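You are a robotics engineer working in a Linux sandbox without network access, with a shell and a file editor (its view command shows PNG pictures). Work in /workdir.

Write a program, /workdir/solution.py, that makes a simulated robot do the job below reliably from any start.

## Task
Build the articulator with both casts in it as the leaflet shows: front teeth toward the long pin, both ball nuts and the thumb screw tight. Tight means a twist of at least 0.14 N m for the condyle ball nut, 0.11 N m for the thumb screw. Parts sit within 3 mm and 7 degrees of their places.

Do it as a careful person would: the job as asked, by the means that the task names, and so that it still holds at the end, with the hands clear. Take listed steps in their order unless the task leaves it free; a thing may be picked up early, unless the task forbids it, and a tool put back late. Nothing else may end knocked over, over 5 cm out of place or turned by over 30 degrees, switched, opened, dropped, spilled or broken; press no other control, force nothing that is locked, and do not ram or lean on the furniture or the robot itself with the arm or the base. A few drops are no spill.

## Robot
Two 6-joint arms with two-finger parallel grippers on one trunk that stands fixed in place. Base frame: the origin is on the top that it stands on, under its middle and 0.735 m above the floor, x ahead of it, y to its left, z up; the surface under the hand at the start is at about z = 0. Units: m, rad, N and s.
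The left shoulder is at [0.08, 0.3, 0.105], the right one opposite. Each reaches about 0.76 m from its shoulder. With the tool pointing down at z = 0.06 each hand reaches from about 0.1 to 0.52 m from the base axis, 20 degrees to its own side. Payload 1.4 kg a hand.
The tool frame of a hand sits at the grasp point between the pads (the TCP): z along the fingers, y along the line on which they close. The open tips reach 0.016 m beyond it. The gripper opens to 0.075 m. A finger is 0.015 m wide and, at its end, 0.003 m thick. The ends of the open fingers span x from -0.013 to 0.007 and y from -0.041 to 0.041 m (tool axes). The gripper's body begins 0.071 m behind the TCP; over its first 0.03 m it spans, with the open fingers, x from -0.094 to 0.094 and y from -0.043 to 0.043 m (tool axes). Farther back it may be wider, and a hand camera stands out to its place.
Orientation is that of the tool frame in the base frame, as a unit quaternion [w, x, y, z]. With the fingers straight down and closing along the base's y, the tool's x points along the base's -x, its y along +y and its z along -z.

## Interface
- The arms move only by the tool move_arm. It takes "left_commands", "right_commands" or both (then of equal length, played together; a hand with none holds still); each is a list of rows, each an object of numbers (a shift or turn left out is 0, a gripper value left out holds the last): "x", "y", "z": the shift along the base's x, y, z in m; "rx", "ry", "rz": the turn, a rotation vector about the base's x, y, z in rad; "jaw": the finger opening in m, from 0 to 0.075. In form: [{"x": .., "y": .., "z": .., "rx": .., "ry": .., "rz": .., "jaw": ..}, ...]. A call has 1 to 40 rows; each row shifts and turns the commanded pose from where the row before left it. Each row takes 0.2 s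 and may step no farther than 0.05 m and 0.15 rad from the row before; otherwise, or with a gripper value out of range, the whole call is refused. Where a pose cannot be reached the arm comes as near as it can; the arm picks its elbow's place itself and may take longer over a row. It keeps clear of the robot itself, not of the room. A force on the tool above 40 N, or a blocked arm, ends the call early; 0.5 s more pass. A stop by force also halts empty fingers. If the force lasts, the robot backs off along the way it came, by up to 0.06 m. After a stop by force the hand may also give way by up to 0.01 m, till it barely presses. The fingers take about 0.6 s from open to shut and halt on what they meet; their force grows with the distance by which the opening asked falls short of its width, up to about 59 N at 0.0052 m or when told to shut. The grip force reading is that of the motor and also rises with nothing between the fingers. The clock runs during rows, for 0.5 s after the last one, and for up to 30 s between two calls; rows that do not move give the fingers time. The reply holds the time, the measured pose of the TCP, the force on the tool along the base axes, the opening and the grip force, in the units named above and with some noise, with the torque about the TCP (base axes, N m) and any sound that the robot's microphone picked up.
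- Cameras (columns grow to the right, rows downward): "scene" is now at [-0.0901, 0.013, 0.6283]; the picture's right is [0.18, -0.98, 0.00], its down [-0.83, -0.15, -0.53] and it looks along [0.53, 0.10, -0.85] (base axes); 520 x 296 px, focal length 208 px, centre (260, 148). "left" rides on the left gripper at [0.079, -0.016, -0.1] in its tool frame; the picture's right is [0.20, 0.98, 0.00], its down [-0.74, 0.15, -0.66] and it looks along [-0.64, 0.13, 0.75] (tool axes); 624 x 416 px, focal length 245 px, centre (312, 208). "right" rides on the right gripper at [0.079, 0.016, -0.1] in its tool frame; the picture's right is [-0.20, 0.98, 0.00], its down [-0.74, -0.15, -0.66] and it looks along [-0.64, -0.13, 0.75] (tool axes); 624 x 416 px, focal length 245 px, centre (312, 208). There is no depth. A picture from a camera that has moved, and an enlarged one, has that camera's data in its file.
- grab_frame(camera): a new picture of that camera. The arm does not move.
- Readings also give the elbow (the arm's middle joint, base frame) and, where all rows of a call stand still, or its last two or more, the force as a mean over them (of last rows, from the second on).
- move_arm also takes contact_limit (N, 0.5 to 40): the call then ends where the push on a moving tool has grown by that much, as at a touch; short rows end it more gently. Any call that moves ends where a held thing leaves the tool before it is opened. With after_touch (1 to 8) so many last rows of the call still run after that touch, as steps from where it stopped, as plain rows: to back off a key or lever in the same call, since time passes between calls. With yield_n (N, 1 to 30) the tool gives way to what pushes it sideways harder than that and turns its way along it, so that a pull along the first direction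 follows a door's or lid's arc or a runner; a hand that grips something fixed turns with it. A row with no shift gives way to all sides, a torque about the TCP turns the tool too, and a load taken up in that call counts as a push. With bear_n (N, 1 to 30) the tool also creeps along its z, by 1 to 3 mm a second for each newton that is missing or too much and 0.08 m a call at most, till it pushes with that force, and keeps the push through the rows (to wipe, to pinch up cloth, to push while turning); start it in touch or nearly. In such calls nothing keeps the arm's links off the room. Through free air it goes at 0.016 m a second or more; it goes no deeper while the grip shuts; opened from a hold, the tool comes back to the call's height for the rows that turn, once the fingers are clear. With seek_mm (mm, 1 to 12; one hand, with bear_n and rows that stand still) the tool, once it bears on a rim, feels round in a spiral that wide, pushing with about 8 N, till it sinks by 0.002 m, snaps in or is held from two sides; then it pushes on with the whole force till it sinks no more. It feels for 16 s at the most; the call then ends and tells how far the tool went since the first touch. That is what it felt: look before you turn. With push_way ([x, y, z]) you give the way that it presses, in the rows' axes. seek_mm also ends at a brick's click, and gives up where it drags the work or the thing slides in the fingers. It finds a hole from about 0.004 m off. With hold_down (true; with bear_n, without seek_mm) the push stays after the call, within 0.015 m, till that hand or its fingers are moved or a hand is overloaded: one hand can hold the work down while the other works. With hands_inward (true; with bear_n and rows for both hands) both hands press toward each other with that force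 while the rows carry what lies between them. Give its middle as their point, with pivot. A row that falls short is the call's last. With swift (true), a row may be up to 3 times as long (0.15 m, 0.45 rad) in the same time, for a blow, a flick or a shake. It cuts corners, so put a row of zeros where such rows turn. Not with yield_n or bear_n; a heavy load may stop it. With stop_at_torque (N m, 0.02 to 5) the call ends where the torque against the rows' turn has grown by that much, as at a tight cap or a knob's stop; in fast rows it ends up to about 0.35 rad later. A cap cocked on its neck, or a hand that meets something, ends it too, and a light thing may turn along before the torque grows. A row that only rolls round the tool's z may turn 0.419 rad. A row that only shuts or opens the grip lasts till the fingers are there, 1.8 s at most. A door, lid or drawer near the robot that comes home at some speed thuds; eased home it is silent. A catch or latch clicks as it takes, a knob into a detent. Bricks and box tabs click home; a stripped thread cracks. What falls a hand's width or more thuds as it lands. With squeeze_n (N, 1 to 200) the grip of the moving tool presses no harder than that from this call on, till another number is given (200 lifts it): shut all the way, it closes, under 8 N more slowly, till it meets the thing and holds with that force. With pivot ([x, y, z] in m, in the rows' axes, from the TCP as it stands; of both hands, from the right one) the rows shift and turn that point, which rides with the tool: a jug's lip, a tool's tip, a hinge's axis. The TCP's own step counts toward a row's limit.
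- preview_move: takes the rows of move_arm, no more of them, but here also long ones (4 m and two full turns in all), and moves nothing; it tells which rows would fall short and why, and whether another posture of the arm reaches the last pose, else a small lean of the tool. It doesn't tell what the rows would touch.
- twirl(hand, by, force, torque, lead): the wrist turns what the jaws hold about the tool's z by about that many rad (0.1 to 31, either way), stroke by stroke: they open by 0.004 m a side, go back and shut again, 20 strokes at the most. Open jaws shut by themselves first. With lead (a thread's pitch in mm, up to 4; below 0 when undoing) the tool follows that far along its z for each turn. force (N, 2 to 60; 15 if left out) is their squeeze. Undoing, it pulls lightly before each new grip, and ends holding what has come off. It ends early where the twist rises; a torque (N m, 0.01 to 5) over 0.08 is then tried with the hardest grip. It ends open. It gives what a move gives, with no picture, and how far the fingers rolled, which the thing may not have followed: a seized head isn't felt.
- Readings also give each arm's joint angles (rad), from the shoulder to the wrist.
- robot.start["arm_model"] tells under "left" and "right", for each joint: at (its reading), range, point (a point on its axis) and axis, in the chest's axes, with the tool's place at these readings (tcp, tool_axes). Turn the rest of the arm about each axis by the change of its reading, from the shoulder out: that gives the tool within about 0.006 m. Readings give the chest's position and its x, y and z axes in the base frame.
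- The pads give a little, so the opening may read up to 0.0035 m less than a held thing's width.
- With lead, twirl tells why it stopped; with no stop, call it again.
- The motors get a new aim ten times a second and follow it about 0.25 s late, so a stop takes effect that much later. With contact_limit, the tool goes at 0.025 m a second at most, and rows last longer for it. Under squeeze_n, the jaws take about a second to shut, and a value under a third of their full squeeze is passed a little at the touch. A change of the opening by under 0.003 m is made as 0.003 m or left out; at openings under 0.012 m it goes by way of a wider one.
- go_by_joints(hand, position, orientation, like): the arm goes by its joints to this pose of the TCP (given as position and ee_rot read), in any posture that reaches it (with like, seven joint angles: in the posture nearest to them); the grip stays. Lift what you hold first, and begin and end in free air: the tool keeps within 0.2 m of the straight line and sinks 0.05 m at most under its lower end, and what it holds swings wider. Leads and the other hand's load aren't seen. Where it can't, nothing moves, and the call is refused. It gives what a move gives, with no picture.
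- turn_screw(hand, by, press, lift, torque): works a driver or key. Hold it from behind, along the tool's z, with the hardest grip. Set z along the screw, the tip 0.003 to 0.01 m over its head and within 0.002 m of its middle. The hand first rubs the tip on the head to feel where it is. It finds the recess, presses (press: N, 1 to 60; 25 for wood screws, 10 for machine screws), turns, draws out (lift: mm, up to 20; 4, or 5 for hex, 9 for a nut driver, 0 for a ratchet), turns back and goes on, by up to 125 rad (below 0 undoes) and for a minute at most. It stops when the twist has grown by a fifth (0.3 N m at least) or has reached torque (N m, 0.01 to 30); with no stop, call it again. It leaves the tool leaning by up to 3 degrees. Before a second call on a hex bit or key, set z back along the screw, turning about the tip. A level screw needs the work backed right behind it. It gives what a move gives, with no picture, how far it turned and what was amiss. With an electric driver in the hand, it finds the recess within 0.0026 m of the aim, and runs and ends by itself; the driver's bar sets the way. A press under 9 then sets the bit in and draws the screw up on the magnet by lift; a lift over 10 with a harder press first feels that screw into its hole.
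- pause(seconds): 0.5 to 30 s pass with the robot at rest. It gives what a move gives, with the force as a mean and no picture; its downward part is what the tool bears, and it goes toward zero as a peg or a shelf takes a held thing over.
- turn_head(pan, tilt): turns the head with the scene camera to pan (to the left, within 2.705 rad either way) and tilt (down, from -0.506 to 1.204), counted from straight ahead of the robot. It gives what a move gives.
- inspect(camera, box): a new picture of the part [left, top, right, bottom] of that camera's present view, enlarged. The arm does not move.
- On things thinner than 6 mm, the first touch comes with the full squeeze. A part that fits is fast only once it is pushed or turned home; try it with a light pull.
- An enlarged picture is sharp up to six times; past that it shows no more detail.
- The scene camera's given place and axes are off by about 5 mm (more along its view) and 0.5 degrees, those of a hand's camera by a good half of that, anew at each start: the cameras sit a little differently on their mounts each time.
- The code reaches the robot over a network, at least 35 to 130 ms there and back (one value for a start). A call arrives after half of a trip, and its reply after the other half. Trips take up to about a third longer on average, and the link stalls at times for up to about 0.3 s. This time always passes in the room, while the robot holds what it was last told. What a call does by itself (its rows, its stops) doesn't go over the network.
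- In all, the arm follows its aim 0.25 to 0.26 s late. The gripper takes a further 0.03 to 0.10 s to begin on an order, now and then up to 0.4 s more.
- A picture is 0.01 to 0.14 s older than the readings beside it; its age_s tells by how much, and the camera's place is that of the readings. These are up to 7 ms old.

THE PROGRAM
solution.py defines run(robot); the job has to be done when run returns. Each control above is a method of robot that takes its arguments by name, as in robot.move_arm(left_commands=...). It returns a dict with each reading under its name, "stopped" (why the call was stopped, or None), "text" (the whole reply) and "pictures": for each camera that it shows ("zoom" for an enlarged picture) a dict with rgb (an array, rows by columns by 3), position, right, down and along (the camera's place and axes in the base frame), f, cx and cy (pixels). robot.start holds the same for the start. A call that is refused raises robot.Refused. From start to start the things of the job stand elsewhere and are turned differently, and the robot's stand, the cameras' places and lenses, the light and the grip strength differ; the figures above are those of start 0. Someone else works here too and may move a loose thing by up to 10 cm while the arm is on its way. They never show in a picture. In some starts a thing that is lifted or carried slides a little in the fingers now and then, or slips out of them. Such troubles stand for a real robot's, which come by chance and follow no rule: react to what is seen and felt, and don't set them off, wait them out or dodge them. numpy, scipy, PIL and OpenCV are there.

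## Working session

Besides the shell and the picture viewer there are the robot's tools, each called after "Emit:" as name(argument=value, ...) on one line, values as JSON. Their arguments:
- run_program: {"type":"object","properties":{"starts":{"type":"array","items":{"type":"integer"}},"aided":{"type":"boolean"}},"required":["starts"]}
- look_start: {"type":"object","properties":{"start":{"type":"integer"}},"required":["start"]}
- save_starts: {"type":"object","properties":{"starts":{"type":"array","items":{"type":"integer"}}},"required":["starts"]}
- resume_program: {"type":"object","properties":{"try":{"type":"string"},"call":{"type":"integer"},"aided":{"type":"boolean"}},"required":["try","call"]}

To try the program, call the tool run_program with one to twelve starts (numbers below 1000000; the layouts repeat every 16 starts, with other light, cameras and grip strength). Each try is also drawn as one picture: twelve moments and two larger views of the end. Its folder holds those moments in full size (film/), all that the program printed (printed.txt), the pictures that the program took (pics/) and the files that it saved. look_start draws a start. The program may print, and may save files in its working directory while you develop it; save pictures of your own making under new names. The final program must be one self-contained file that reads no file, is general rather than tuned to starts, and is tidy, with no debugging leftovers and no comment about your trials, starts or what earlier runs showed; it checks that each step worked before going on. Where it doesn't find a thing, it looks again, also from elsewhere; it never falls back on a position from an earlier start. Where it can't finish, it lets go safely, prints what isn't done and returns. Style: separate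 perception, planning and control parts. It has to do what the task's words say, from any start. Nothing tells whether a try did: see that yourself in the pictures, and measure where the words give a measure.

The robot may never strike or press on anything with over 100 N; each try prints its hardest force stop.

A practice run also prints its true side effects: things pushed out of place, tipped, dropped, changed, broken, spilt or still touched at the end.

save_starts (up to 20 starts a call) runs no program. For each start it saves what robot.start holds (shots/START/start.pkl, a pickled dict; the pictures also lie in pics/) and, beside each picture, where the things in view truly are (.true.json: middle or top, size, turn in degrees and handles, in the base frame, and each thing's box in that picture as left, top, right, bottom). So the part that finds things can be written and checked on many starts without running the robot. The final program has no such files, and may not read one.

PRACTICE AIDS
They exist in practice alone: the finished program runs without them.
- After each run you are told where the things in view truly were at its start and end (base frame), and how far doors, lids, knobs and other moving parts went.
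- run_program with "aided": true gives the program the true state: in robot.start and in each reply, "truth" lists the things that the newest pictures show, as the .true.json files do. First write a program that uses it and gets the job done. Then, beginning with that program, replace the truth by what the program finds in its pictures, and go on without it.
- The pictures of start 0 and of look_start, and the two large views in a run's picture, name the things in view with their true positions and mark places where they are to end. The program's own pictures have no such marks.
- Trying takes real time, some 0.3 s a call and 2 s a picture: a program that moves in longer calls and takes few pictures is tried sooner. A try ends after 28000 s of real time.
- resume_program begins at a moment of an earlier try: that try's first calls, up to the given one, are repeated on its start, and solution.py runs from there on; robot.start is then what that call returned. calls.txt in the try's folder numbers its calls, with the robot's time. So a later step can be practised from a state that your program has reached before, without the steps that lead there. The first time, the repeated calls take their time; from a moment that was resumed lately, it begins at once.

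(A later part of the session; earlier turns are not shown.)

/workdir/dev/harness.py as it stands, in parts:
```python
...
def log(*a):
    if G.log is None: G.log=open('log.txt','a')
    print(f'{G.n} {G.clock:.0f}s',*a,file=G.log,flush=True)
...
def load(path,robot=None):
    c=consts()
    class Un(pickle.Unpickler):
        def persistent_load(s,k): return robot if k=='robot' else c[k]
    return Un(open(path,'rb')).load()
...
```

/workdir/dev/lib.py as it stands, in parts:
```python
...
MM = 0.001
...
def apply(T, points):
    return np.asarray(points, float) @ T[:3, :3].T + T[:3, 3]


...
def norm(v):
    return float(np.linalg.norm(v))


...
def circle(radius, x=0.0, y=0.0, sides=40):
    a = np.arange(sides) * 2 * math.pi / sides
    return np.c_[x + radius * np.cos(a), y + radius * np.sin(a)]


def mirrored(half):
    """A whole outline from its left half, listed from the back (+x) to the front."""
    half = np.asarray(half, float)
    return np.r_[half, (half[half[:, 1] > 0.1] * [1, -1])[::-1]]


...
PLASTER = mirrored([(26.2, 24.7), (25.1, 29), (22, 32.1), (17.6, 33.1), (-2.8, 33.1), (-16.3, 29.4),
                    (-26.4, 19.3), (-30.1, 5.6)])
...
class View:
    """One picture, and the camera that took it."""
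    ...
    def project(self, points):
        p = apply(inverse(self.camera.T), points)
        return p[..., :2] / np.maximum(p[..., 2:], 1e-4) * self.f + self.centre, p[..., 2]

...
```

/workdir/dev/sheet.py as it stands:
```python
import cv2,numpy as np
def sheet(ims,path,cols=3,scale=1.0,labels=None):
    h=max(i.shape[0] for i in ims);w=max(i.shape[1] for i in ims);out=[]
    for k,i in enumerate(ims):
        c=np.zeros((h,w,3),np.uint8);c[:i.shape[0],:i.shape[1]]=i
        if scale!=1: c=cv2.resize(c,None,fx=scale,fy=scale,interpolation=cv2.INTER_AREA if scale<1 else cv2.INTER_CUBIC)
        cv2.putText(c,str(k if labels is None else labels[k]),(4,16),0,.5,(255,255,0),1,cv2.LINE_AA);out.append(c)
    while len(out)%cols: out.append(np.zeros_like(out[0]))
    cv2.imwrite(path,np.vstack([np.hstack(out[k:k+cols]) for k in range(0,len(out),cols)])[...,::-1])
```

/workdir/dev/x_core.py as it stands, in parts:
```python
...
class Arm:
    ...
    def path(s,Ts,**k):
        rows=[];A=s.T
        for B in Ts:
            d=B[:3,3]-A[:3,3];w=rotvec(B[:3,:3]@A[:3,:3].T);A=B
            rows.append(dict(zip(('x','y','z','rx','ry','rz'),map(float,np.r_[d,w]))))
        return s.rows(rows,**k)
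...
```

View /workdir/runs/019_start33/ov/0571.jpg

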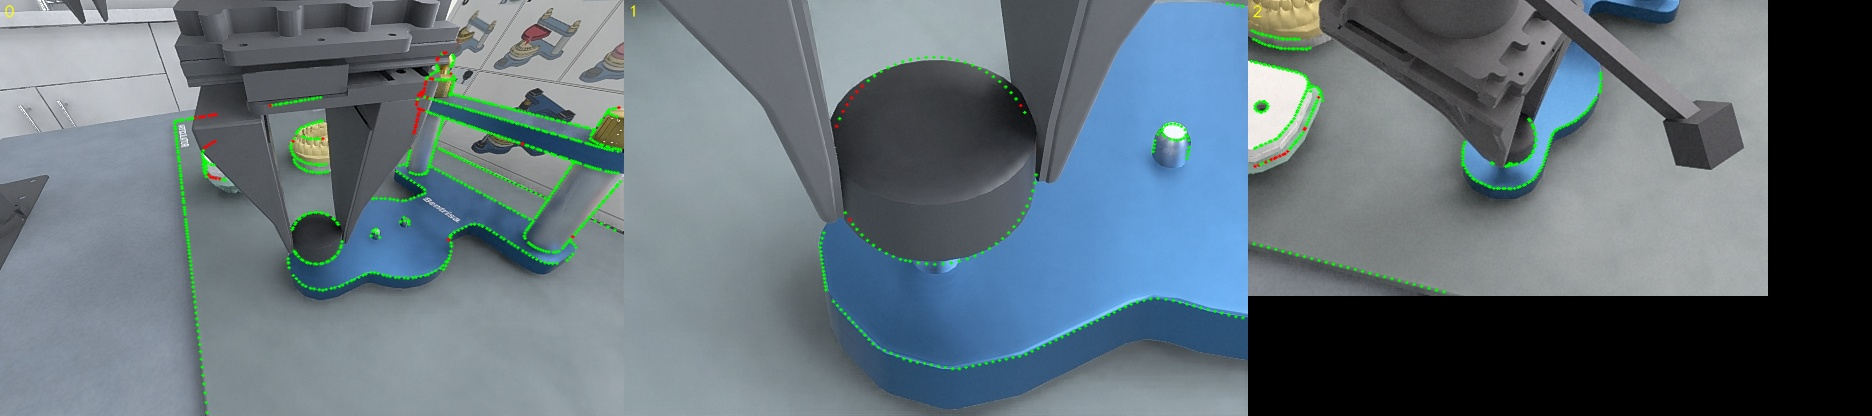

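View /workdir/runs/019_start33/ov/0567.jpg

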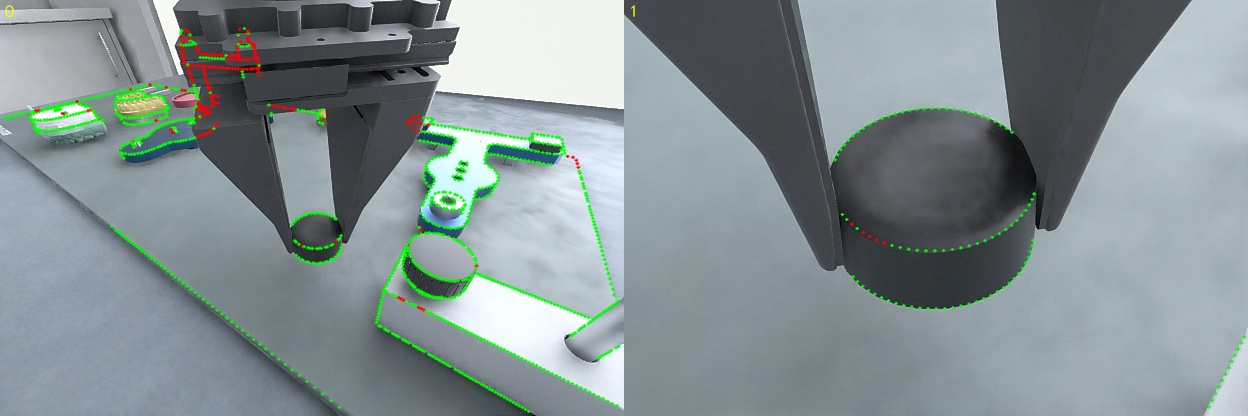

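```bash
cd /workdir; awk '$1>=655 && $1<=700' runs/019_start33/log.txt | grep -v catch_up.base | cut -c1-150; echo; awk '$1>=578 && $1<=612' runs/019_start43/log.txt | grep -v catch_up.base| cut -c1-150
```

```text
657 980s   look r 3 0.93 [-.1 .0 .0] load 0.93/125 mv 0.1,0.1  base [.9 1.7 .9]
658 982s    m r=3 [-.5 -1.0 -1.6 -.5 .2 .1] F [-1 -1 -1] T 0.01 w 27.0 34  
658 982s == checkpoint place incisal table
659 986s    m r=18 [1.6 -2.4 4.1 .5 -.3 -.3] F [0 -2 0] T -0.03 w 27.0 34  
662 986s   look r 3 0.94 [.9 -2.2 -1.0] load 0.84/120 mv 3.6,7.3 seat [3.4 -4.8 27.6 -1.4 -6.5 .0]  base [.7 2.0 .8]
663 990s    m r=11 [-2.0 1.8 -1.9 -.1 .1 .4] F [0 3 0] T 0.06 w 27.0 34  
664 992s    m r=10 [.1 -.2 -1.2 -.1 .0 -.2] F [-0 -0 0] T 0.05 w 27.0 34  
667 992s   look r 3 0.94 [-1.2 .4 -.1] load 0.89/119 mv 1.1,3.1 seat [-.8 .2 9.5 -1.0 -3.0 .0]  base [.6 1.8 .8]
668 996s    m r=10 [.4 .4 -1.2 .1 .1 -.0] F [0 1 -0] T -0.01 w 27.0 34  
671 996s   look r 3 0.92 [-.8 .8 -.3] load 0.91/124 mv 3.0,9.4 seat [-2.6 1.5 6.5 2.9 8.8 .0]  base [.6 2.0 .7]
672 999s    m r=12 [.8 -1.0 .6 .0 .0 -.2] F [-0 2 0] T -0.02 w 27.0 34  
673 1002s    m r=10 [-.4 .6 1.0 .3 -.1 -.1] F [0 1 0] T -0.02 w 27.0 34  
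674 1004s    m r=10 [-.2 -.7 .1 -.0 -.2 .1] F [0 2 1] T 0.0 w 27.0 34  
677 1004s   look r 3 0.94 [-.7 .0 .1] load 0.90/120 mv 0.3,1.1 seat [-1.3 -.1 10.4 -.1 -1.2 .0]  base [.7 1.8 .9]
678 1008s    m r=10 [-.8 -.6 .6 -.1 -.0 .2] F [0 1 1] T 0.01 w 27.0 33  
679 1010s    m r=10 [.1 -.6 1.0 -.2 .2 -.0] F [-1 -3 -0] T -0.01 w 27.0 34  
680 1013s    m r=10 [.2 .5 .8 .1 -.1 .1] F [-0 -1 1] T 0.0 w 27.0 34  
683 1013s   look r 3 0.94 [.1 -.2 -.1] load 0.85/124 mv 0.5,0.9 seat [-.2 .7 11.3 .5 .7 .0]  base [.5 1.8 .9]
684 1016s    m r=13 [.4 .8 8.7 .4 -1.1 .3] F [-1 3 4] T -0.01 w 27.0 34  
687 1016s   look r 3 0.93 [-.9 .1 .6] load 0.87/124 mv 0.3,1.3 seat [-.6 1.1 11.4 .8 .2 .0]  base [.6 1.8 .9]
688 1018s    m r=3 [-.0 -.6 -4.1 -.3 -.0 -.0] F [0 -2 -0] T -0.04 w 27.0 34  
689 1021s    m r=10 [-.5 .7 1.8 .2 -.2 -.1] F [-1 -3 1] T 0.04 w 27.0 35  
690 1024s    m r=10 [-.0 .8 1.7 -.2 -.2 .2] F [-1 -4 0] T 0.01 w 27.0 34  
691 1026s    m r=10 [-.1 .9 1.7 .3 -.2 .0] F [-0 4 2] T -0.02 w 27.0 34  
694 1026s   look r 3 0.93 [-.2 .5 -.3] load 0.92/119 mv 0.3,0.5 seat [-.8 1.7 11.2 .6 .3 .0]  base [.6 1.8 .9]
695 1029s    m r=10 [-.4 1.2 1.3 .6 -.1 .1] F [-1 0 2] T 0.05 w 27.0 34  
696 1032s    m r=10 [-.3 1.0 1.5 .4 -.4 .3] F [-1 2 2] T -0.03 w 27.0 34  
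697 1035s    m r=10 [-.3 .9 1.2 .2 .0 .1] F [-1 1 2] T 0.03 w 27.0 34  
700 1035s   look r 3 0.93 [-.2 .6 -.0] load 0.91/118 mv 0.1,1.0 seat [-.8 1.6 11.0 .2 -1.0 .0]  base [.6 1.7 .9]

578 860s    m l=10 [-.0 .3 -.4 .2 .1 -.3] F [1 -2 1] T -0.02 w 41.6 0  
580 860s   look l 2 0.82 [.4 .2 -.3]  {'incisal pin': (0.44, 56)}
580 860s   confirm incisal table 0.96/211
581 862s    m squeeze=40.0 l=2 [.1 .0 -.3 .0 -.0 .2] F [2 -3 1] T 0.01 w 26.9 37  
582 864s    m l=5 [-.4 1.2 -4.8 .3 .1 -.1] F [-0 2 -1] T 0.0 w 26.9 36  
584 864s   look l 2 0.84 [.1 -.7 -1.0] load 0.82/149 mv 0.5,0.2 {'incisal pin': (0.54, 50)}
584 864s == checkpoint place incisal table
585 868s    m l=15 [-2.9 .1 -1.6 .4 .1 .5] F [1 -2 1] T 0.0 w 26.9 37  
588 868s   look l 3 0.82 [-.8 -1.4 -.6] load 0.88/144 mv 0.0,0.2 seat [-3.4 -.3 20.0 .2 .2 .0] {'upper arm': (0.56, 81), 'incisal pin': (0.38, 48), 't
589 872s    m l=11 [.7 .8 -1.1 .0 .1 -.0] F [0 -0 1] T -0.03 w 26.9 36  
590 874s    m l=10 [.1 -.8 -.9 -.4 .1 -.2] F [1 -1 -1] T 0.03 w 26.9 36  
591 877s    m l=10 [.6 .6 .0 .1 .0 .2] F [-1 0 -0] T -0.02 w 26.9 37  
594 877s   look l 3 0.81 [.2 -.1 -.1] load 0.89/145 mv 0.1,0.3 seat [1.3 .4 10.2 .1 -.2 .0] {'holder': (0.32, 42), 'upper arm': (0.4, 81)}
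595 880s    m l=10 [.3 -.2 1.2 -.2 -.2 .0] F [1 -0 0] T -0.02 w 26.9 37  
596 880s   catch_up incisal table 0.84 [.3 -1.7 -.4 2.2 -25.8 .3]
598 880s   look l 3 0.87 [.2 .7 .1] load 0.91/103 mv 6.1,14.9 seat [2.1 -4.6 10.0 -35.8 -10.0 .0] {'upper cast': (0.61, 103)}
599 886s    m l=21 [.6 -.3 .9 .1 -.2 -.1] F [1 -1 -0] T 0.0 w 26.9 36  
600 888s    m l=10 [.2 .9 -.8 .1 -.1 .0] F [0 0 -1] T -0.01 w 26.9 36  
601 891s    m l=10 [.7 .1 1.5 .1 -.1 .2] F [-0 1 -0] T -0.01 w 26.9 36  
604 891s   look l 3 0.95 [1.8 -1.0 -.4] load 0.89/137 mv 0.7,1.4 seat [1.6 -1.8 11.7 -1.3 -.2 .0] 
605 894s    m l=10 [-.5 -.4 -.6 -.0 .1 -.0] F [1 -2 0] T 0.02 w 26.9 36  
606 897s    m l=10 [.2 -1.2 -.6 -.2 -.0 -.0] F [0 -0 1] T 0.02 w 26.9 36  
607 900s    m l=10 [.1 .9 -.9 .3 -.0 -.1] F [1 -1 1] T -0.03 w 26.9 36  
610 900s   look l 3 0.95 [.0 -.1 -.3] load 0.88/138 mv 0.3,0.3 seat [-.1 .3 9.5 .1 .1 .0] 
611 903s    m l=12 [.4 .3 5.5 -.3 -.3 -.4] F [0 -1 3] T -0.05 w 26.9 37  
```

```bash
cd /workdir; cat > dev/ovs.py <<'E'
"""ovs.py out run:n[:tile] ... : sheet of overlay tiles (1=hand zoom, 2=scene zoom)"""
import sys,cv2,numpy as np
sys.path.insert(0,'/workdir/dev')
from sheet import sheet
ims=[];lab=[]
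for a in sys.argv[2:]:
    r,n,*t=a.split(':');im=cv2.imread(f'/workdir/runs/{r}/ov/{int(n):04d}.jpg')[...,::-1]
    for k in (t[0] if t else '12'):
        k=int(k)
        if im.shape[1]>624*k: ims.append(im[:,624*k:624*k+624]);lab.append(f'   {r[-2:]}:{n}')
sheet(ims,'/tmp/o.jpg',int(sys.argv[1]),1.0,lab)
E
python3 dev/ovs.py 3 019_start33:687 019_start33:671:1 019_start43:610:1 019_start43:614; awk '$1>=611 && $1<=660' runs/019_start43/log.txt | grep -v catch_up.base| grep -E 'look|!!|l=1[2-9]|l=2' | cut -c1-120
```

```text
611 903s    m l=12 [.4 .3 5.5 -.3 -.3 -.4] F [0 -1 3] T -0.05 w 26.9 37  
614 903s   look l 3 0.94 [-.2 -.4 .7] load 0.88/138 mv 0.4,0.5 seat [.4 -.5 8.5 -.3 -.3 .0] 
620 910s   look l 3 0.95 [.1 -.0 -.3] load 0.89/138 mv 0.2,0.7 seat [.2 -.3 8.6 -.0 .2 .0] 
621 914s    m l=12 [.7 -.4 5.8 -.1 -.4 -.2] F [1 -2 3] T 0.0 w 26.9 36  
624 914s   look l 3 0.95 [-.1 -.3 .0] load 0.90/136 mv 0.0,0.4 seat [.7 -.8 8.0 -.3 -.5 .0] 
625 919s    m l=22 [1.2 -.9 5.3 -.0 -.3 -.3] F [1 -3 3] T -0.05 w 26.9 36  
628 919s   look l 3 0.96 [-.1 -.3 -.0] load 0.89/136 mv 0.1,0.9 seat [1.1 -1.3 7.4 .2 -.3 .0] 
634 926s   look l 3 0.95 [-.0 .2 -.0] load 0.89/137 mv 0.2,0.9 seat [.2 -.4 10.0 -1.0 -.2 .0] 
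639 932s   look l 3 0.96 [.3 .2 -.3] load 0.89/136 mv 0.1,0.3 seat [.8 -.3 8.6 .2 -.2 .0] 
643 936s   look l 3 0.95 [.2 .5 -.2] load 0.89/137 mv 0.0,0.2 seat [.5 .5 9.4 .4 .2 .0] 
644 939s    m l=12 [.2 .9 6.4 .2 -.6 -.2] F [-1 1 2] T -0.04 w 26.9 36  
647 939s   look l 3 0.95 [-.2 -.2 .4] load 0.89/136 mv 0.2,0.6 seat [.4 .4 8.9 .7 -.5 .0] 
648 945s    m l=22 [.3 .5 6.0 .2 -.5 -.4] F [1 -2 2] T -0.01 w 26.9 37  
651 945s   look l 3 0.95 [-.3 -.2 .0] load 0.90/136 mv 0.1,0.2 seat [.5 -.1 8.4 .3 -.4 .0] 
656 949s   look l 3 0.96 [.5 .3 -.3] load 0.89/136 mv 0.0,0.3 seat [.2 .4 9.5 .3 -.0 .0] 
657 953s    m l=12 [.3 -.8 4.7 .1 -.3 -.3] F [0 -1 3] T -0.02 w 26.9 36  
660 953s   look l 3 0.95 [-.2 -.4 .4] load 0.90/136 mv 0.0,0.1 seat [.4 -1.1 7.6 .1 -.3 .0] 
```

View /tmp/o.jpg

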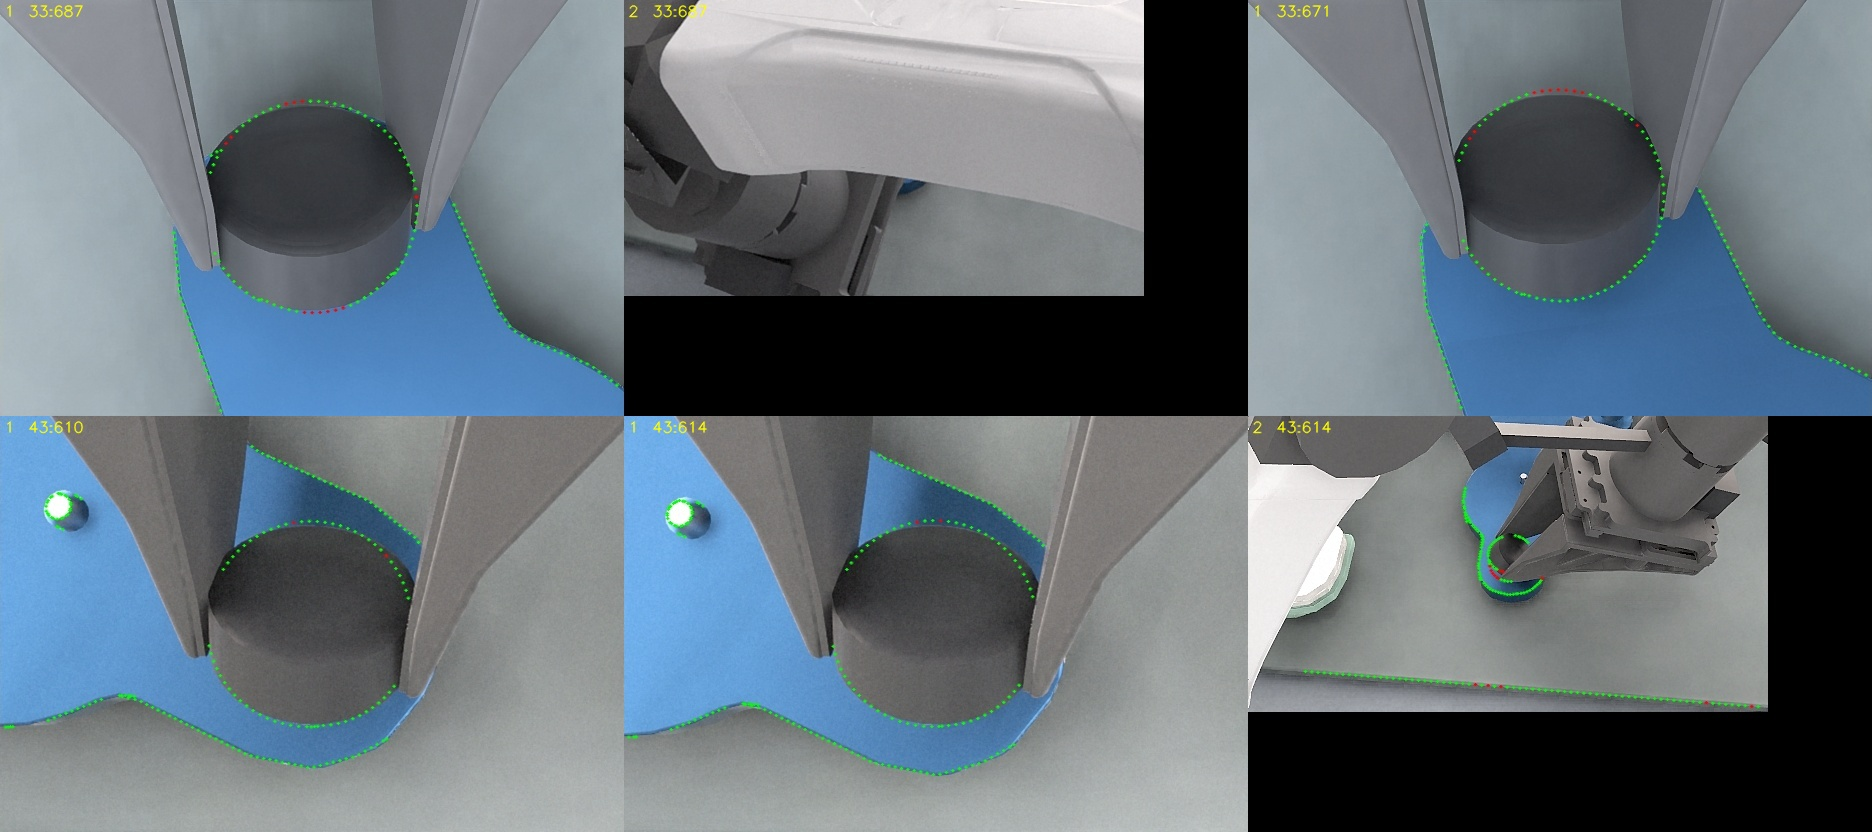

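```bash
cd /workdir; for r in runs/017_* runs/018_* runs/019_*; do echo "== $r"; awk '/== checkpoint/{cur=$5" "$6" "$7} /catch_up/ && !/catch_up base/ && !/\[-?\.0 -?\.0 -?\.0 -?\.0 -?\.0 -?\.0\]/{print $0} / mv /{for(i=1;i<=NF;i++) if($i=="mv"){split($(i+1),a,","); if((a[1]>2.2||a[2]>3) && cur!~/table/) print $1,cur,$(i-1),$(i+1)}}' $r/log.txt | cut -c1-90 | tr '\n' ';' | sed 's/  */ /g'; echo; done
```

```text
== runs/017_start16

== runs/017_start19
81 place pillar 0.89/219 2.5,2.9;85 place pillar 0.93/217 2.4,2.7;862 pick incisal pin 0.92/318 3.3,4.3;866 place incisal pin 0.92/223 2.3,2.6;
== runs/017_start23

== runs/017_start29
124 place pillar 0.47/253 3.0,5.4;
== runs/018_start23

== runs/019_start33
569 881s catch_up incisal table 0.85 [-3.4 .2 .5 2.1 -39.9 -.2];824 recover 0.92/197 2.4,9.0;1179 pick incisal pin 0.95/330 5.2,2.6;
== runs/019_start34
627 984s catch_up incisal table 0.86 [-.5 .4 -2.3 2.0 -28.4 -.2];636 recover 0.92/139 2.7,8.7;
== runs/019_start36
833 place upper cast 0.70/516 0.4,5.0;968 pick upper cast 0.68/450 1.6,4.3;1113 pick upper cast 0.68/451 1.2,3.5;1242 1629s catch_up upper cast 0.70 [1.5 -.8 -.6 3.9 .1 .8];1284 1682s catch_up upper cast 0.62 [-1.5 -.7 -.3 7.2 -.5 3.2];1304 place upper cast 0.88/369 3.9,3.4;1388 1807s catch_up upper arm 0.62 [.6 .0 -.4 .5 6.4 -1.3];1391 1812s catch_up upper arm 0.71 [.7 .1 -.5 .2 4.4 -.9];1457 pick incisal pin 0.92/360 2.5,1.3;1527 place thumb screw 0.94/257 3.2,3.5;
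== runs/019_start37
773 pick upper cast 0.75/443 1.3,4.1;855 place upper cast 0.82/532 1.8,3.1;908 pick upper cast 0.71/431 1.7,4.7;912 place upper cast 0.71/509 2.6,0.7;1056 pick upper cast 0.67/446 1.5,3.9;1192 pick upper cast 0.73/373 2.5,2.0;1196 place upper cast 0.78/449 2.9,0.5;1456 1975s catch_up upper arm 0.63 [1.1 -.0 -.5 .8 4.7 -.6];1559 place incisal pin 0.99/307 3.0,0.4;
== runs/019_start39
914 pick incisal pin 0.95/346 5.3,2.9;
== runs/019_start42
748 pick upper cast 0.73/386 3.9,1.0;770 place upper cast 0.71/463 2.3,0.8;
== runs/019_start43
596 880s catch_up incisal table 0.84 [.3 -1.7 -.4 2.2 -25.8 .3];
== runs/019_start47
869 pick incisal pin 0.95/368 3.3,1.3;awk: fatal: cannot open file `runs/018_start23/log.txt' for reading: No such file or directory
```

```bash
cd /workdir; awk '$1>=815 && $1<=880' runs/019_start36/log.txt | grep -v catch_up.base | cut -c1-125
```

```text
815 1141s    m l=13 [1.0 -.6 1.9 -.4 .1 -.0] F [2 -0 2] T -0.01 w 74.1 0  
817 1141s   look l 2 0.73 [-.8 -.1 -.3]  {'cross bar': (0.27, 105), 'ball nut': (0.61, 61)}
817 1141s   confirm upper cast 0.80/419
818 1142s    m l=3 [1.1 -.9 .3 -.3 -.1 .1] F [0 1 1] T -0.03 w 74.1 0  
819 1146s    m l=13 [-.4 .4 -.2 .2 .0 .0] F [1 -0 0] T 0.0 w 74.1 0  
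821 1146s   look l 2 0.73 [-.0 -.3 -.3]  {'pillar': (0.13, 32), 'wax bite': (0.4, 100)} base [.3 -1.1 .8]
821 1146s   confirm upper cast 0.81/462
822 1149s    m l=10 [-.6 .0 -1.3 -.1 .1 .2] F [1 -1 -0] T 0.03 w 74.1 0  
823 1152s    m l=10 [.1 -.1 -.1 -.1 -.2 -.2] F [0 0 -1] T -0.03 w 74.1 0  
825 1152s   look l 2 0.72 [-.1 .1 -.3]  {'pillar': (0.08, 32), 'wax bite': (0.2, 109)} base [.4 -1.7 1.0]
825 1152s   confirm upper cast 0.81/463
826 1154s    m squeeze=40.0 l=2 [.0 -.2 -.2 -.0 -.1 .0] F [-0 0 0] T -0.03 w 58.6 40  
827 1156s    m l=5 [-1.3 .9 -2.0 .1 .3 .1] F [1 -1 -1] T 0.03 w 58.6 39  
829 1156s   look l 2 0.68 [.5 -1.3 -.2] load 0.77/439 mv 0.8,0.6 {'pillar': (0.34, 27), 'wax bite': (0.29, 37)} base [.5 -1.5
829 1156s == checkpoint place upper cast
830 1160s    m l=13 [-4.3 1.1 -1.1 .0 .4 -.3] F [-3 2 -3] T -0.02 w 58.6 38  
833 1160s   look l 3 0.95 [-.6 -1.2 -.3] load 0.70/516 mv 0.4,5.0 seat [-4.9 1.7 16.5 -4.3 1.0 -1.1]  base [-.3 -1.7 .6]
834 1163s    m l=11 [2.6 -.6 -.8 -.1 .2 .4] F [1 -0 -1] T 0.04 w 58.6 39  
835 1166s    m l=10 [1.4 -1.5 -.8 -.1 -.4 .0] F [1 -1 -1] T 0.01 w 58.6 39  
836 1168s    m l=10 [-.1 -.2 .1 -.1 .1 -.1] F [1 -1 -1] T 0.01 w 58.6 39  
839 1168s   look l 3 0.95 [.2 -.2 -.4] load 0.72/535 mv 0.2,1.6 seat [-.8 -1.4 7.1 -1.2 .9 -.8] 
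840 1172s    m l=10 [-.6 -.5 -.7 -.1 .3 .0] F [1 -1 -1] T 0.01 w 58.6 39  
841 1174s    m l=10 [.2 .8 -.4 .1 -.2 -.2] F [-1 0 -2] T -0.01 w 58.6 39  
842 1177s    m l=10 [.8 .4 .6 .1 -.2 .1] F [1 -0 -1] T 0.01 w 58.6 39  
845 1177s   look l 3 0.95 [-.1 -.5 .4] load 0.72/543 mv 0.4,0.9 seat [-.3 .1 7.7 -1.0 .5 -.6]  base [-.3 -1.1 .5]
846 1180s    m l=10 [.4 -1.1 .2 -.2 .0 -.0] F [2 -1 -1] T -0.01 w 58.6 39  
847 1183s    m l=10 [.1 .2 .1 .0 .0 .1] F [-1 -0 -1] T 0.01 w 58.6 39  
850 1183s   look l 3 0.94 [.1 -.4 -.1] load 0.72/552 mv 0.5,0.6 seat [-.8 -.1 7.2 .1 .7 -.3] 
851 1187s    m l=12 [2.1 -1.1 5.4 -.4 -1.3 -.2] F [0 -0 2] T -0.03 w 58.6 40  
854 1187s   look l 3 0.94 [.4 .4 -.1] load 0.73/549 mv 0.2,0.4 seat [-1.0 -.2 4.4 -1.1 -1.0 -.4]  base [-.1 -1.3 .4]
855 1189s    m l=3 [-1.7 .9 -2.6 .4 .3 -.0] F [-1 1 -2] T 0.0 w 58.6 39  
856 1192s    m l=10 [-.7 .5 -.4 -.1 -.1 -.2] F [0 -1 -1] T 0.01 w 58.6 39  
857 1194s    m l=10 [.6 -.1 .8 .0 .2 .2] F [1 -0 -1] T 0.01 w 58.6 39  
860 1194s   look l 3 0.92 [.1 -.7 -.4] load 0.70/552 mv 0.1,0.1 seat [.5 -.3 7.6 .2 .4 .3]  base [-.1 -1.3 .3]
861 1198s    m l=10 [.9 .6 -.1 .2 -.2 .1] F [2 -1 -1] T -0.02 w 58.6 39  
862 1200s    m l=10 [-.8 .4 -.5 -.1 .0 .1] F [1 -0 -1] T -0.02 w 58.6 39  
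863 1203s    m l=10 [-1.3 -.5 .2 -.1 .2 -.2] F [-0 0 -1] T 0.01 w 58.6 40  
866 1203s   look l 3 0.91 [.1 .2 .1] load 0.71/557 mv 0.2,0.2 seat [-1.6 .6 7.4 .1 .7 -.1]  base [-.0 -1.6 .2]
867 1206s    m l=10 [-.1 .1 -.2 .0 .1 .0] F [-2 1 -2] T 0.0 w 58.6 40  
870 1206s   look l 3 0.92 [-.0 -.2 .1] load 0.70/558 mv 0.0,0.1 seat [-.4 -.1 7.0 -.1 .3 -.0] 
871 1210s    m l=12 [3.1 -.2 4.8 -.3 -1.3 -.2] F [2 -2 2] T -0.01 w 58.6 39  
874 1210s   look l 3 0.92 [-.1 -.2 -.0] load 0.72/553 mv 0.3,0.2 seat [2.0 -2.1 3.9 -.8 -1.0 -.7] 
875 1216s    m l=22 [3.1 -.4 4.6 -.3 -1.1 .0] F [2 -1 2] T -0.05 w 58.6 39  
878 1216s   look l 3 0.92 [.1 .1 -.0] load 0.72/560 mv 0.1,0.2 seat [2.6 -1.8 3.9 -.5 -.9 -.3] 
879 1218s    m l=3 [-1.0 .7 -2.3 .4 .2 .0] F [0 2 -2] T -0.03 w 58.6 39  
880 1221s    m l=10 [.2 -.2 -.8 .1 .1 -.0] F [-0 -1 -1] T 0.0 w 58.6 39  
```

```bash
cd /workdir; python3 dev/ovs.py 3 019_start36:825:1 019_start36:829:1 019_start36:854:1 019_start36:854:2 019_start37:773:1 019_start37:855:1
```

```text
(no output)
```

View /tmp/o.jpg

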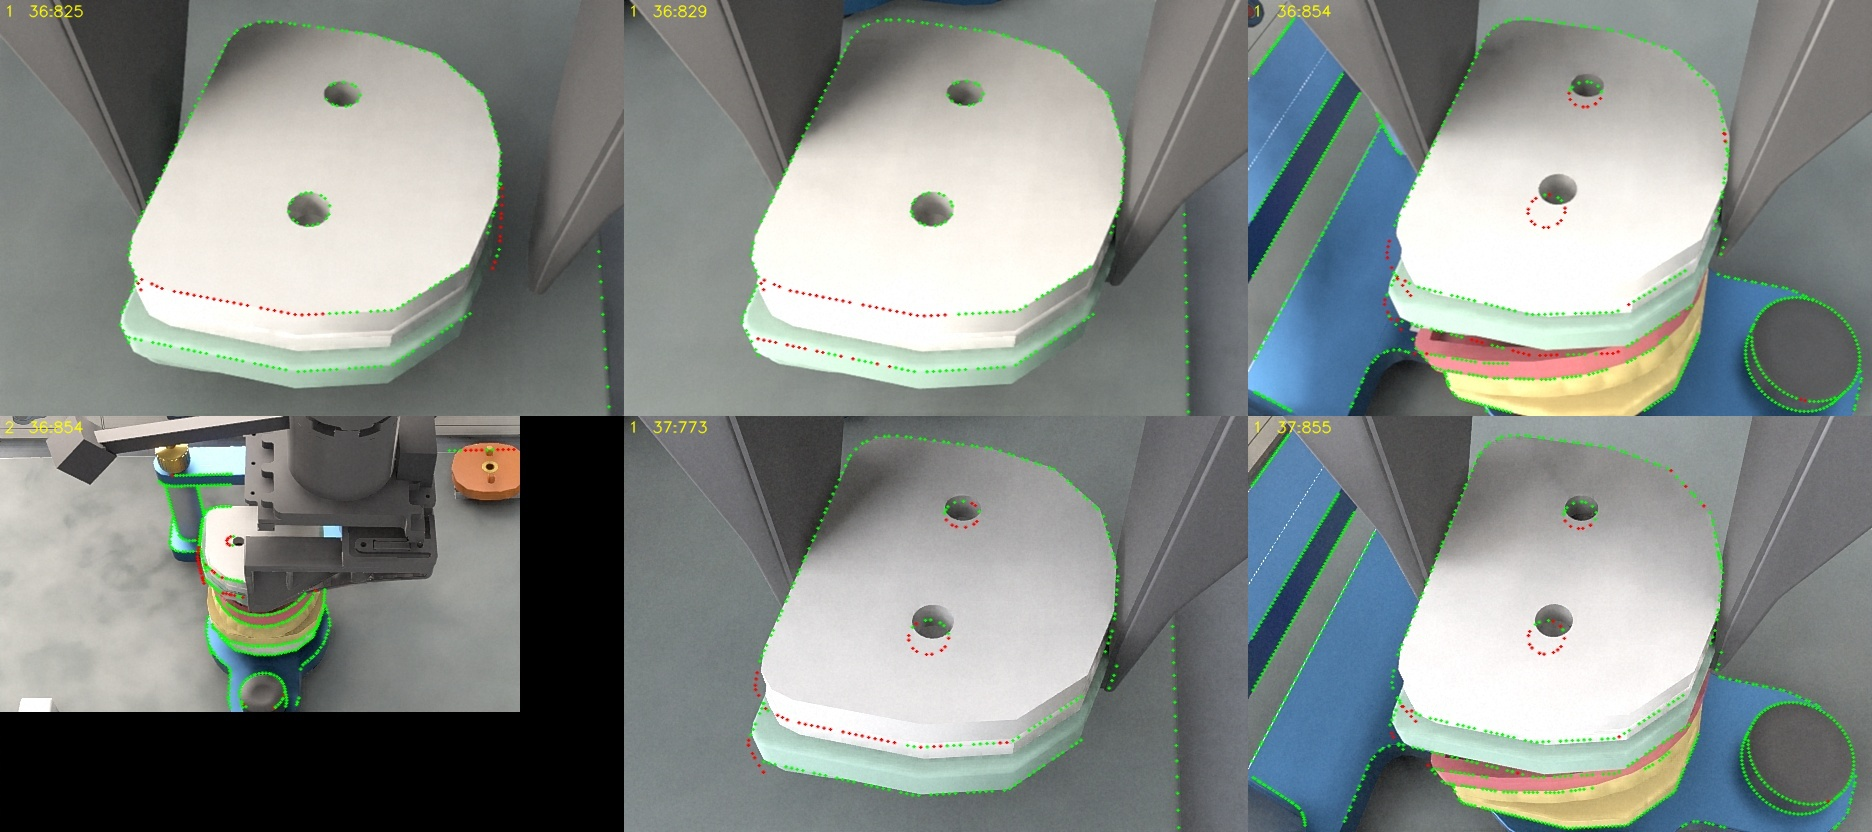

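```bash
cd /workdir; ls runs/019_start36/pics | sed -n '600,606p'; cat runs/019_start36/pics/$(ls runs/019_start36/pics | grep zoom.json | sed -n 100p); echo; grep -n "def " dev/fitlib.py; head -3 runs/019_start36/calls.txt; grep -c -E 'grab_frame|inspect' runs/019_start36/calls.txt; ls runs/019_start36/pics/*.png | wc -l; ls runs/019_start36/pics | tail -2; head -30 runs/019_start36/log.txt | cut -c1-110
```

```text
1353_zoom.png
1355_right.json
1355_right.png
1356_zoom.json
1356_zoom.png
1359_right.json
1359_right.png
{"position": [0.2763, 0.2525, 0.2191], "right": [0.8396, 0.5431, 0.0088], "down": [0.4558, -0.7134, 0.5323], "along": [0.2954, -0.4429, -0.8465], "f": 609.9, "cx": 295.8, "cy": 268.9, "age_s": 0.033}
4:def cam_of(p):
6:def tool_of(r,side):
8:def overlay(view,traces,k=2,flip=False):
17:def flat(p,keys): return np.concatenate([np.ravel(np.array(p[k],float)) for k in keys])
18:def unflat(p,keys,v):
23:def edges_of(solids): return np.concatenate([s.edges for s in solids])[:,:2]
24:def derivs(builder,p,keys):
31:def shape_jac(fit,t,D):
1 3.0 s move_arm
2 5.7 s move_arm
3 7.0 s turn_head
858
861
998_zoom.json
998_zoom.png
1 3s    m l=12 [-1.3 -2.1 .7 -.1 .5 -.4] F [-1 -4 -4] T -0.04 w 75.0 0  
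2 6s    m r=10 [1.7 2.5 1.1 .3 .1 .4] F [0 1 0] T -0.02 w 75.0 0  
3 7s    turn_head pan=0.2 tilt=1.0 [-1.0 -1.9 .8 -.1 .4 -.4] F [-0 0 1] T 0.0 w 75.0 0  
13 7s   search cross bar 126 1 False  0s
13 7s   search ball nut 126 1 False  0s
13 7s   search pillar 126 1 False  0s
13 7s   search pillar 126 1 False  0s
13 7s   search lower plate 126 1 False  0s
14 19s    m r=22 [1.2 -2.8 .3 .2 .0 -.3] F [-0 -1 -1] T 0.03 w 75.0 0  
15 19s   look r 1 0.93 [-3.9 -4.6 -3.1]  
15 19s   search cross bar 126 1 False  0s
15 19s   search ball nut 126 1 False  0s
18 19s   search pillar 126 1 False  0s
21 19s   search pillar 126 1 False  0s
23 19s   search lower plate 126 1 False  0s
24 24s    m r=9 [.0 3.7 .0 -.2 .1 .4] F [1 2 1] T -0.04 w 75.0 0  
25 24s   look r 1 0.88 [-2.9 1.8 .8]  {'wax bite': (0.48, 45)}
27 24s   search cross bar 126 1 False  0s
28 24s   search ball nut 126 1 True [242 539 8] 0s
31 24s   search pillar 126 1 False  0s
34 24s   search pillar 126 1 False  0s
35 24s   search lower plate 126 1 False  0s
36 30s    m r=17 [-2.7 2.2 -.5 .2 .3 .2] F [-1 1 -1] T -0.01 w 75.0 0  
37 34s    m l=18 [3.1 -.3 .0 -.3 -.4 -.1] F [1 1 0] T -0.03 w 75.0 0  
38 34s   look l 1 0.91 [-8.8 -3.4 4.2]  
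38 34s   search cross bar 126 1 False  0s
39 34s   search pillar 126 1 False  0s
40 34s   search pillar 126 1 False  0s
41 34s   search lower plate 126 1 False  0s
42 39s    m l=10 [-2.8 -.2 -.9 .2 .5 -.0] F [2 2 2] T -0.02 w 75.0 0  
```

```bash
cd /workdir/dev; export OMP_NUM_THREADS=1 OPENBLAS_NUM_THREADS=1; cat > pics.py <<'E'
import json,glob,cv2,numpy as np
def pic(run,n):
    f=glob.glob(f'/workdir/runs/{run}/pics/{n:03d}_*.png')[0]
    d=json.load(open(f[:-3]+'json'));d['rgb']=cv2.imread(f)[...,::-1].copy();d['name']=f.split('_')[-1][:-4];return d
E
cat > t_uc.py <<'E'
from harness import *
from pics import pic
ims=[]
for run,n in (('019_start36',829),('019_start39',None),('019_start47',None)):
    if n is None: n=[int(l.split()[0]) for l in open(f'../runs/{run}/log.txt') if 'checkpoint place upper cast' in l][0]
    J,_,(p,)=load(f'../runs/{run}/ck/{n:04d}.pkl');h=p.parent
    v=View(pic(run,n),h.camera)
    im=cv2.resize(v.rgb,None,fx=2,fy=2,interpolation=cv2.INTER_CUBIC)
    stone = mirrored([(27.5, 33.9), (25, 36.4), (-2.7, 36.5), (-17, 32.5), (-28.8, 20.5),(-32.7, 6.7)])
    for o,z,c in((PLASTER,34,(255,0,0)),(PLASTER,24,(0,0,255)),(stone,22.2,(255,0,255)),(stone,14,(255,128,0))):
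        px=v.project(apply(p.T,np.c_[o,np.full(len(o),z)]*MM))[0]
        for a,b in zip(px,np.roll(px,1,0)):
            for t in np.linspace(0,1,2+int(norm(a-b)/20)):
                x,y=((a+(b-a)*t)+.5)*2-.5;cv2.circle(im,(int(x*8),int(y*8)),12,c,-1,cv2.LINE_AA,3)
    ims.append(im[::-1,::-1][430:,200:1100].copy())
sheet(ims,'/tmp/o.jpg',2)
E
python3 t_uc.py
```

```text
Traceback (most recent call last):
  File "/workdir/dev/t_uc.py", line 7, in <module>
    v=View(pic(run,n),h.camera)
           ~~~^^^^^^^
  File "/workdir/dev/pics.py", line 3, in pic
    f=glob.glob(f'/workdir/runs/{run}/pics/{n:03d}_*.png')[0]
      ~~~~~~~~~~~~~~~~~~~~~~~~~~~~~~~~~~~~~~~~~~~~~~~~~~~~^^^
IndexError: list index out of range
```

View /tmp/o.jpg

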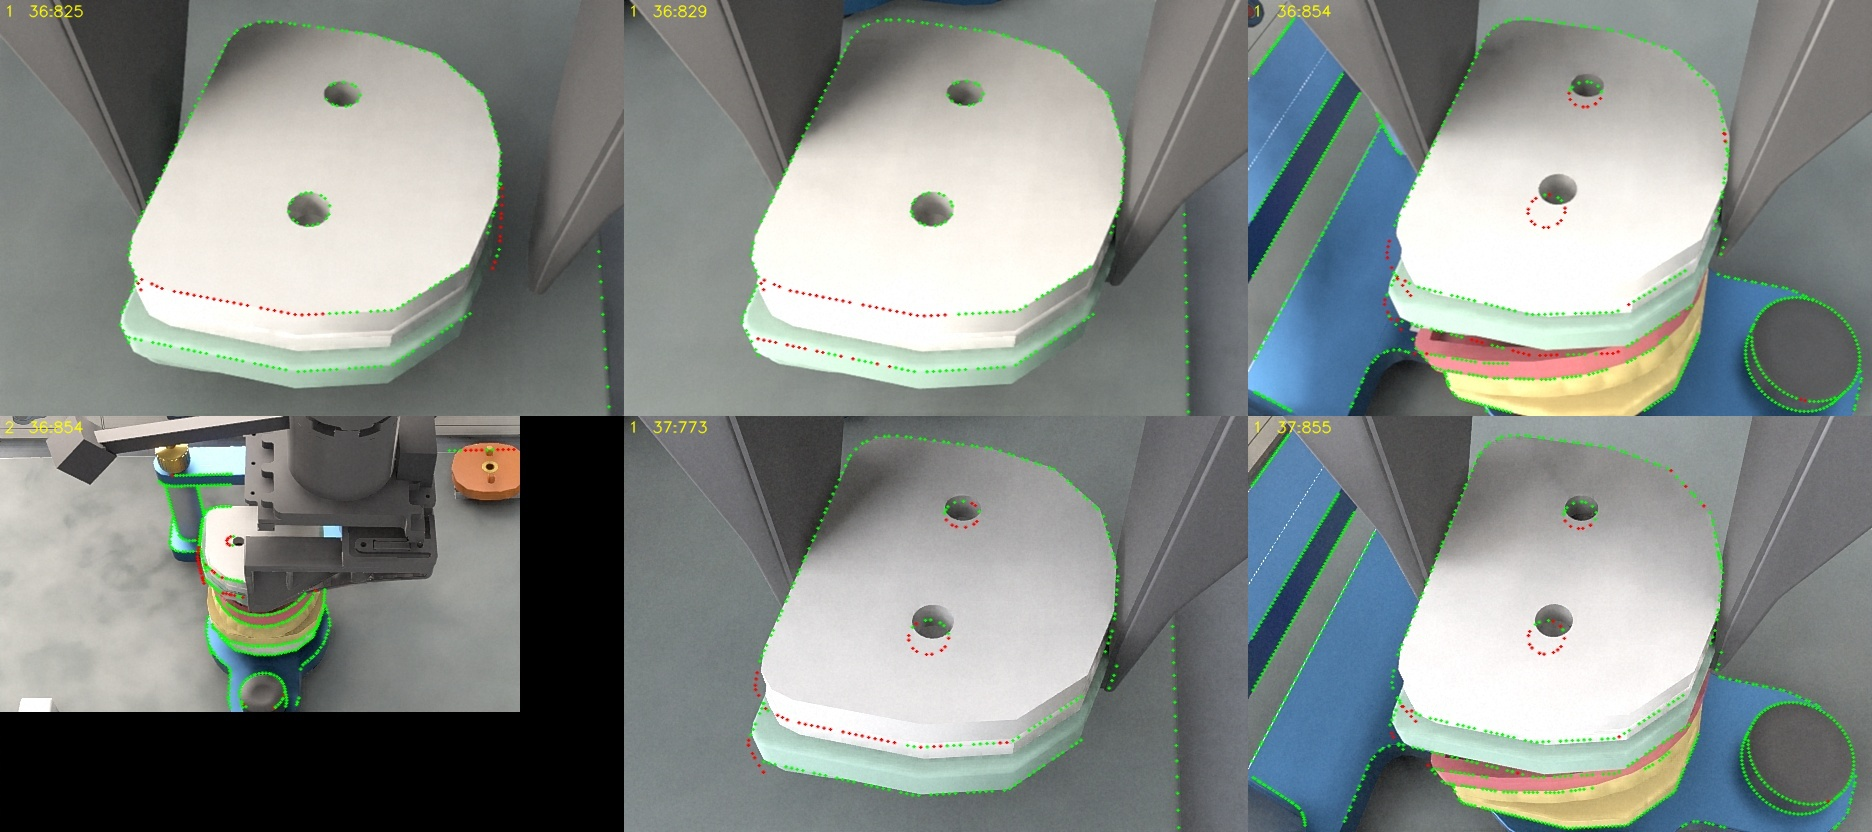

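```bash
cd /workdir/dev; export OMP_NUM_THREADS=1 OPENBLAS_NUM_THREADS=1; cat > pics.py <<'E'
import json,glob,cv2,functools,os,numpy as np
@functools.cache
def index(run):
    fs=sorted(glob.glob(f'/workdir/runs/{run}/pics/*.png'),key=lambda f:int(os.path.basename(f).split('_')[0]))[3:]
    ns=[int(l.split()[0]) for l in open(f'/workdir/runs/{run}/calls.txt') if 'grab_frame' in l or 'inspect' in l]
    assert len(fs)==len(ns),(len(fs),len(ns))
    return dict(zip(ns,fs))
def pic(run,n):
    f=index(run)[n]
    d=json.load(open(f[:-3]+'json'));d['rgb']=cv2.imread(f)[...,::-1].copy();d['name']=f.split('_')[-1][:-4];return d
E
python3 t_uc.py
```

```text
(no output)
```

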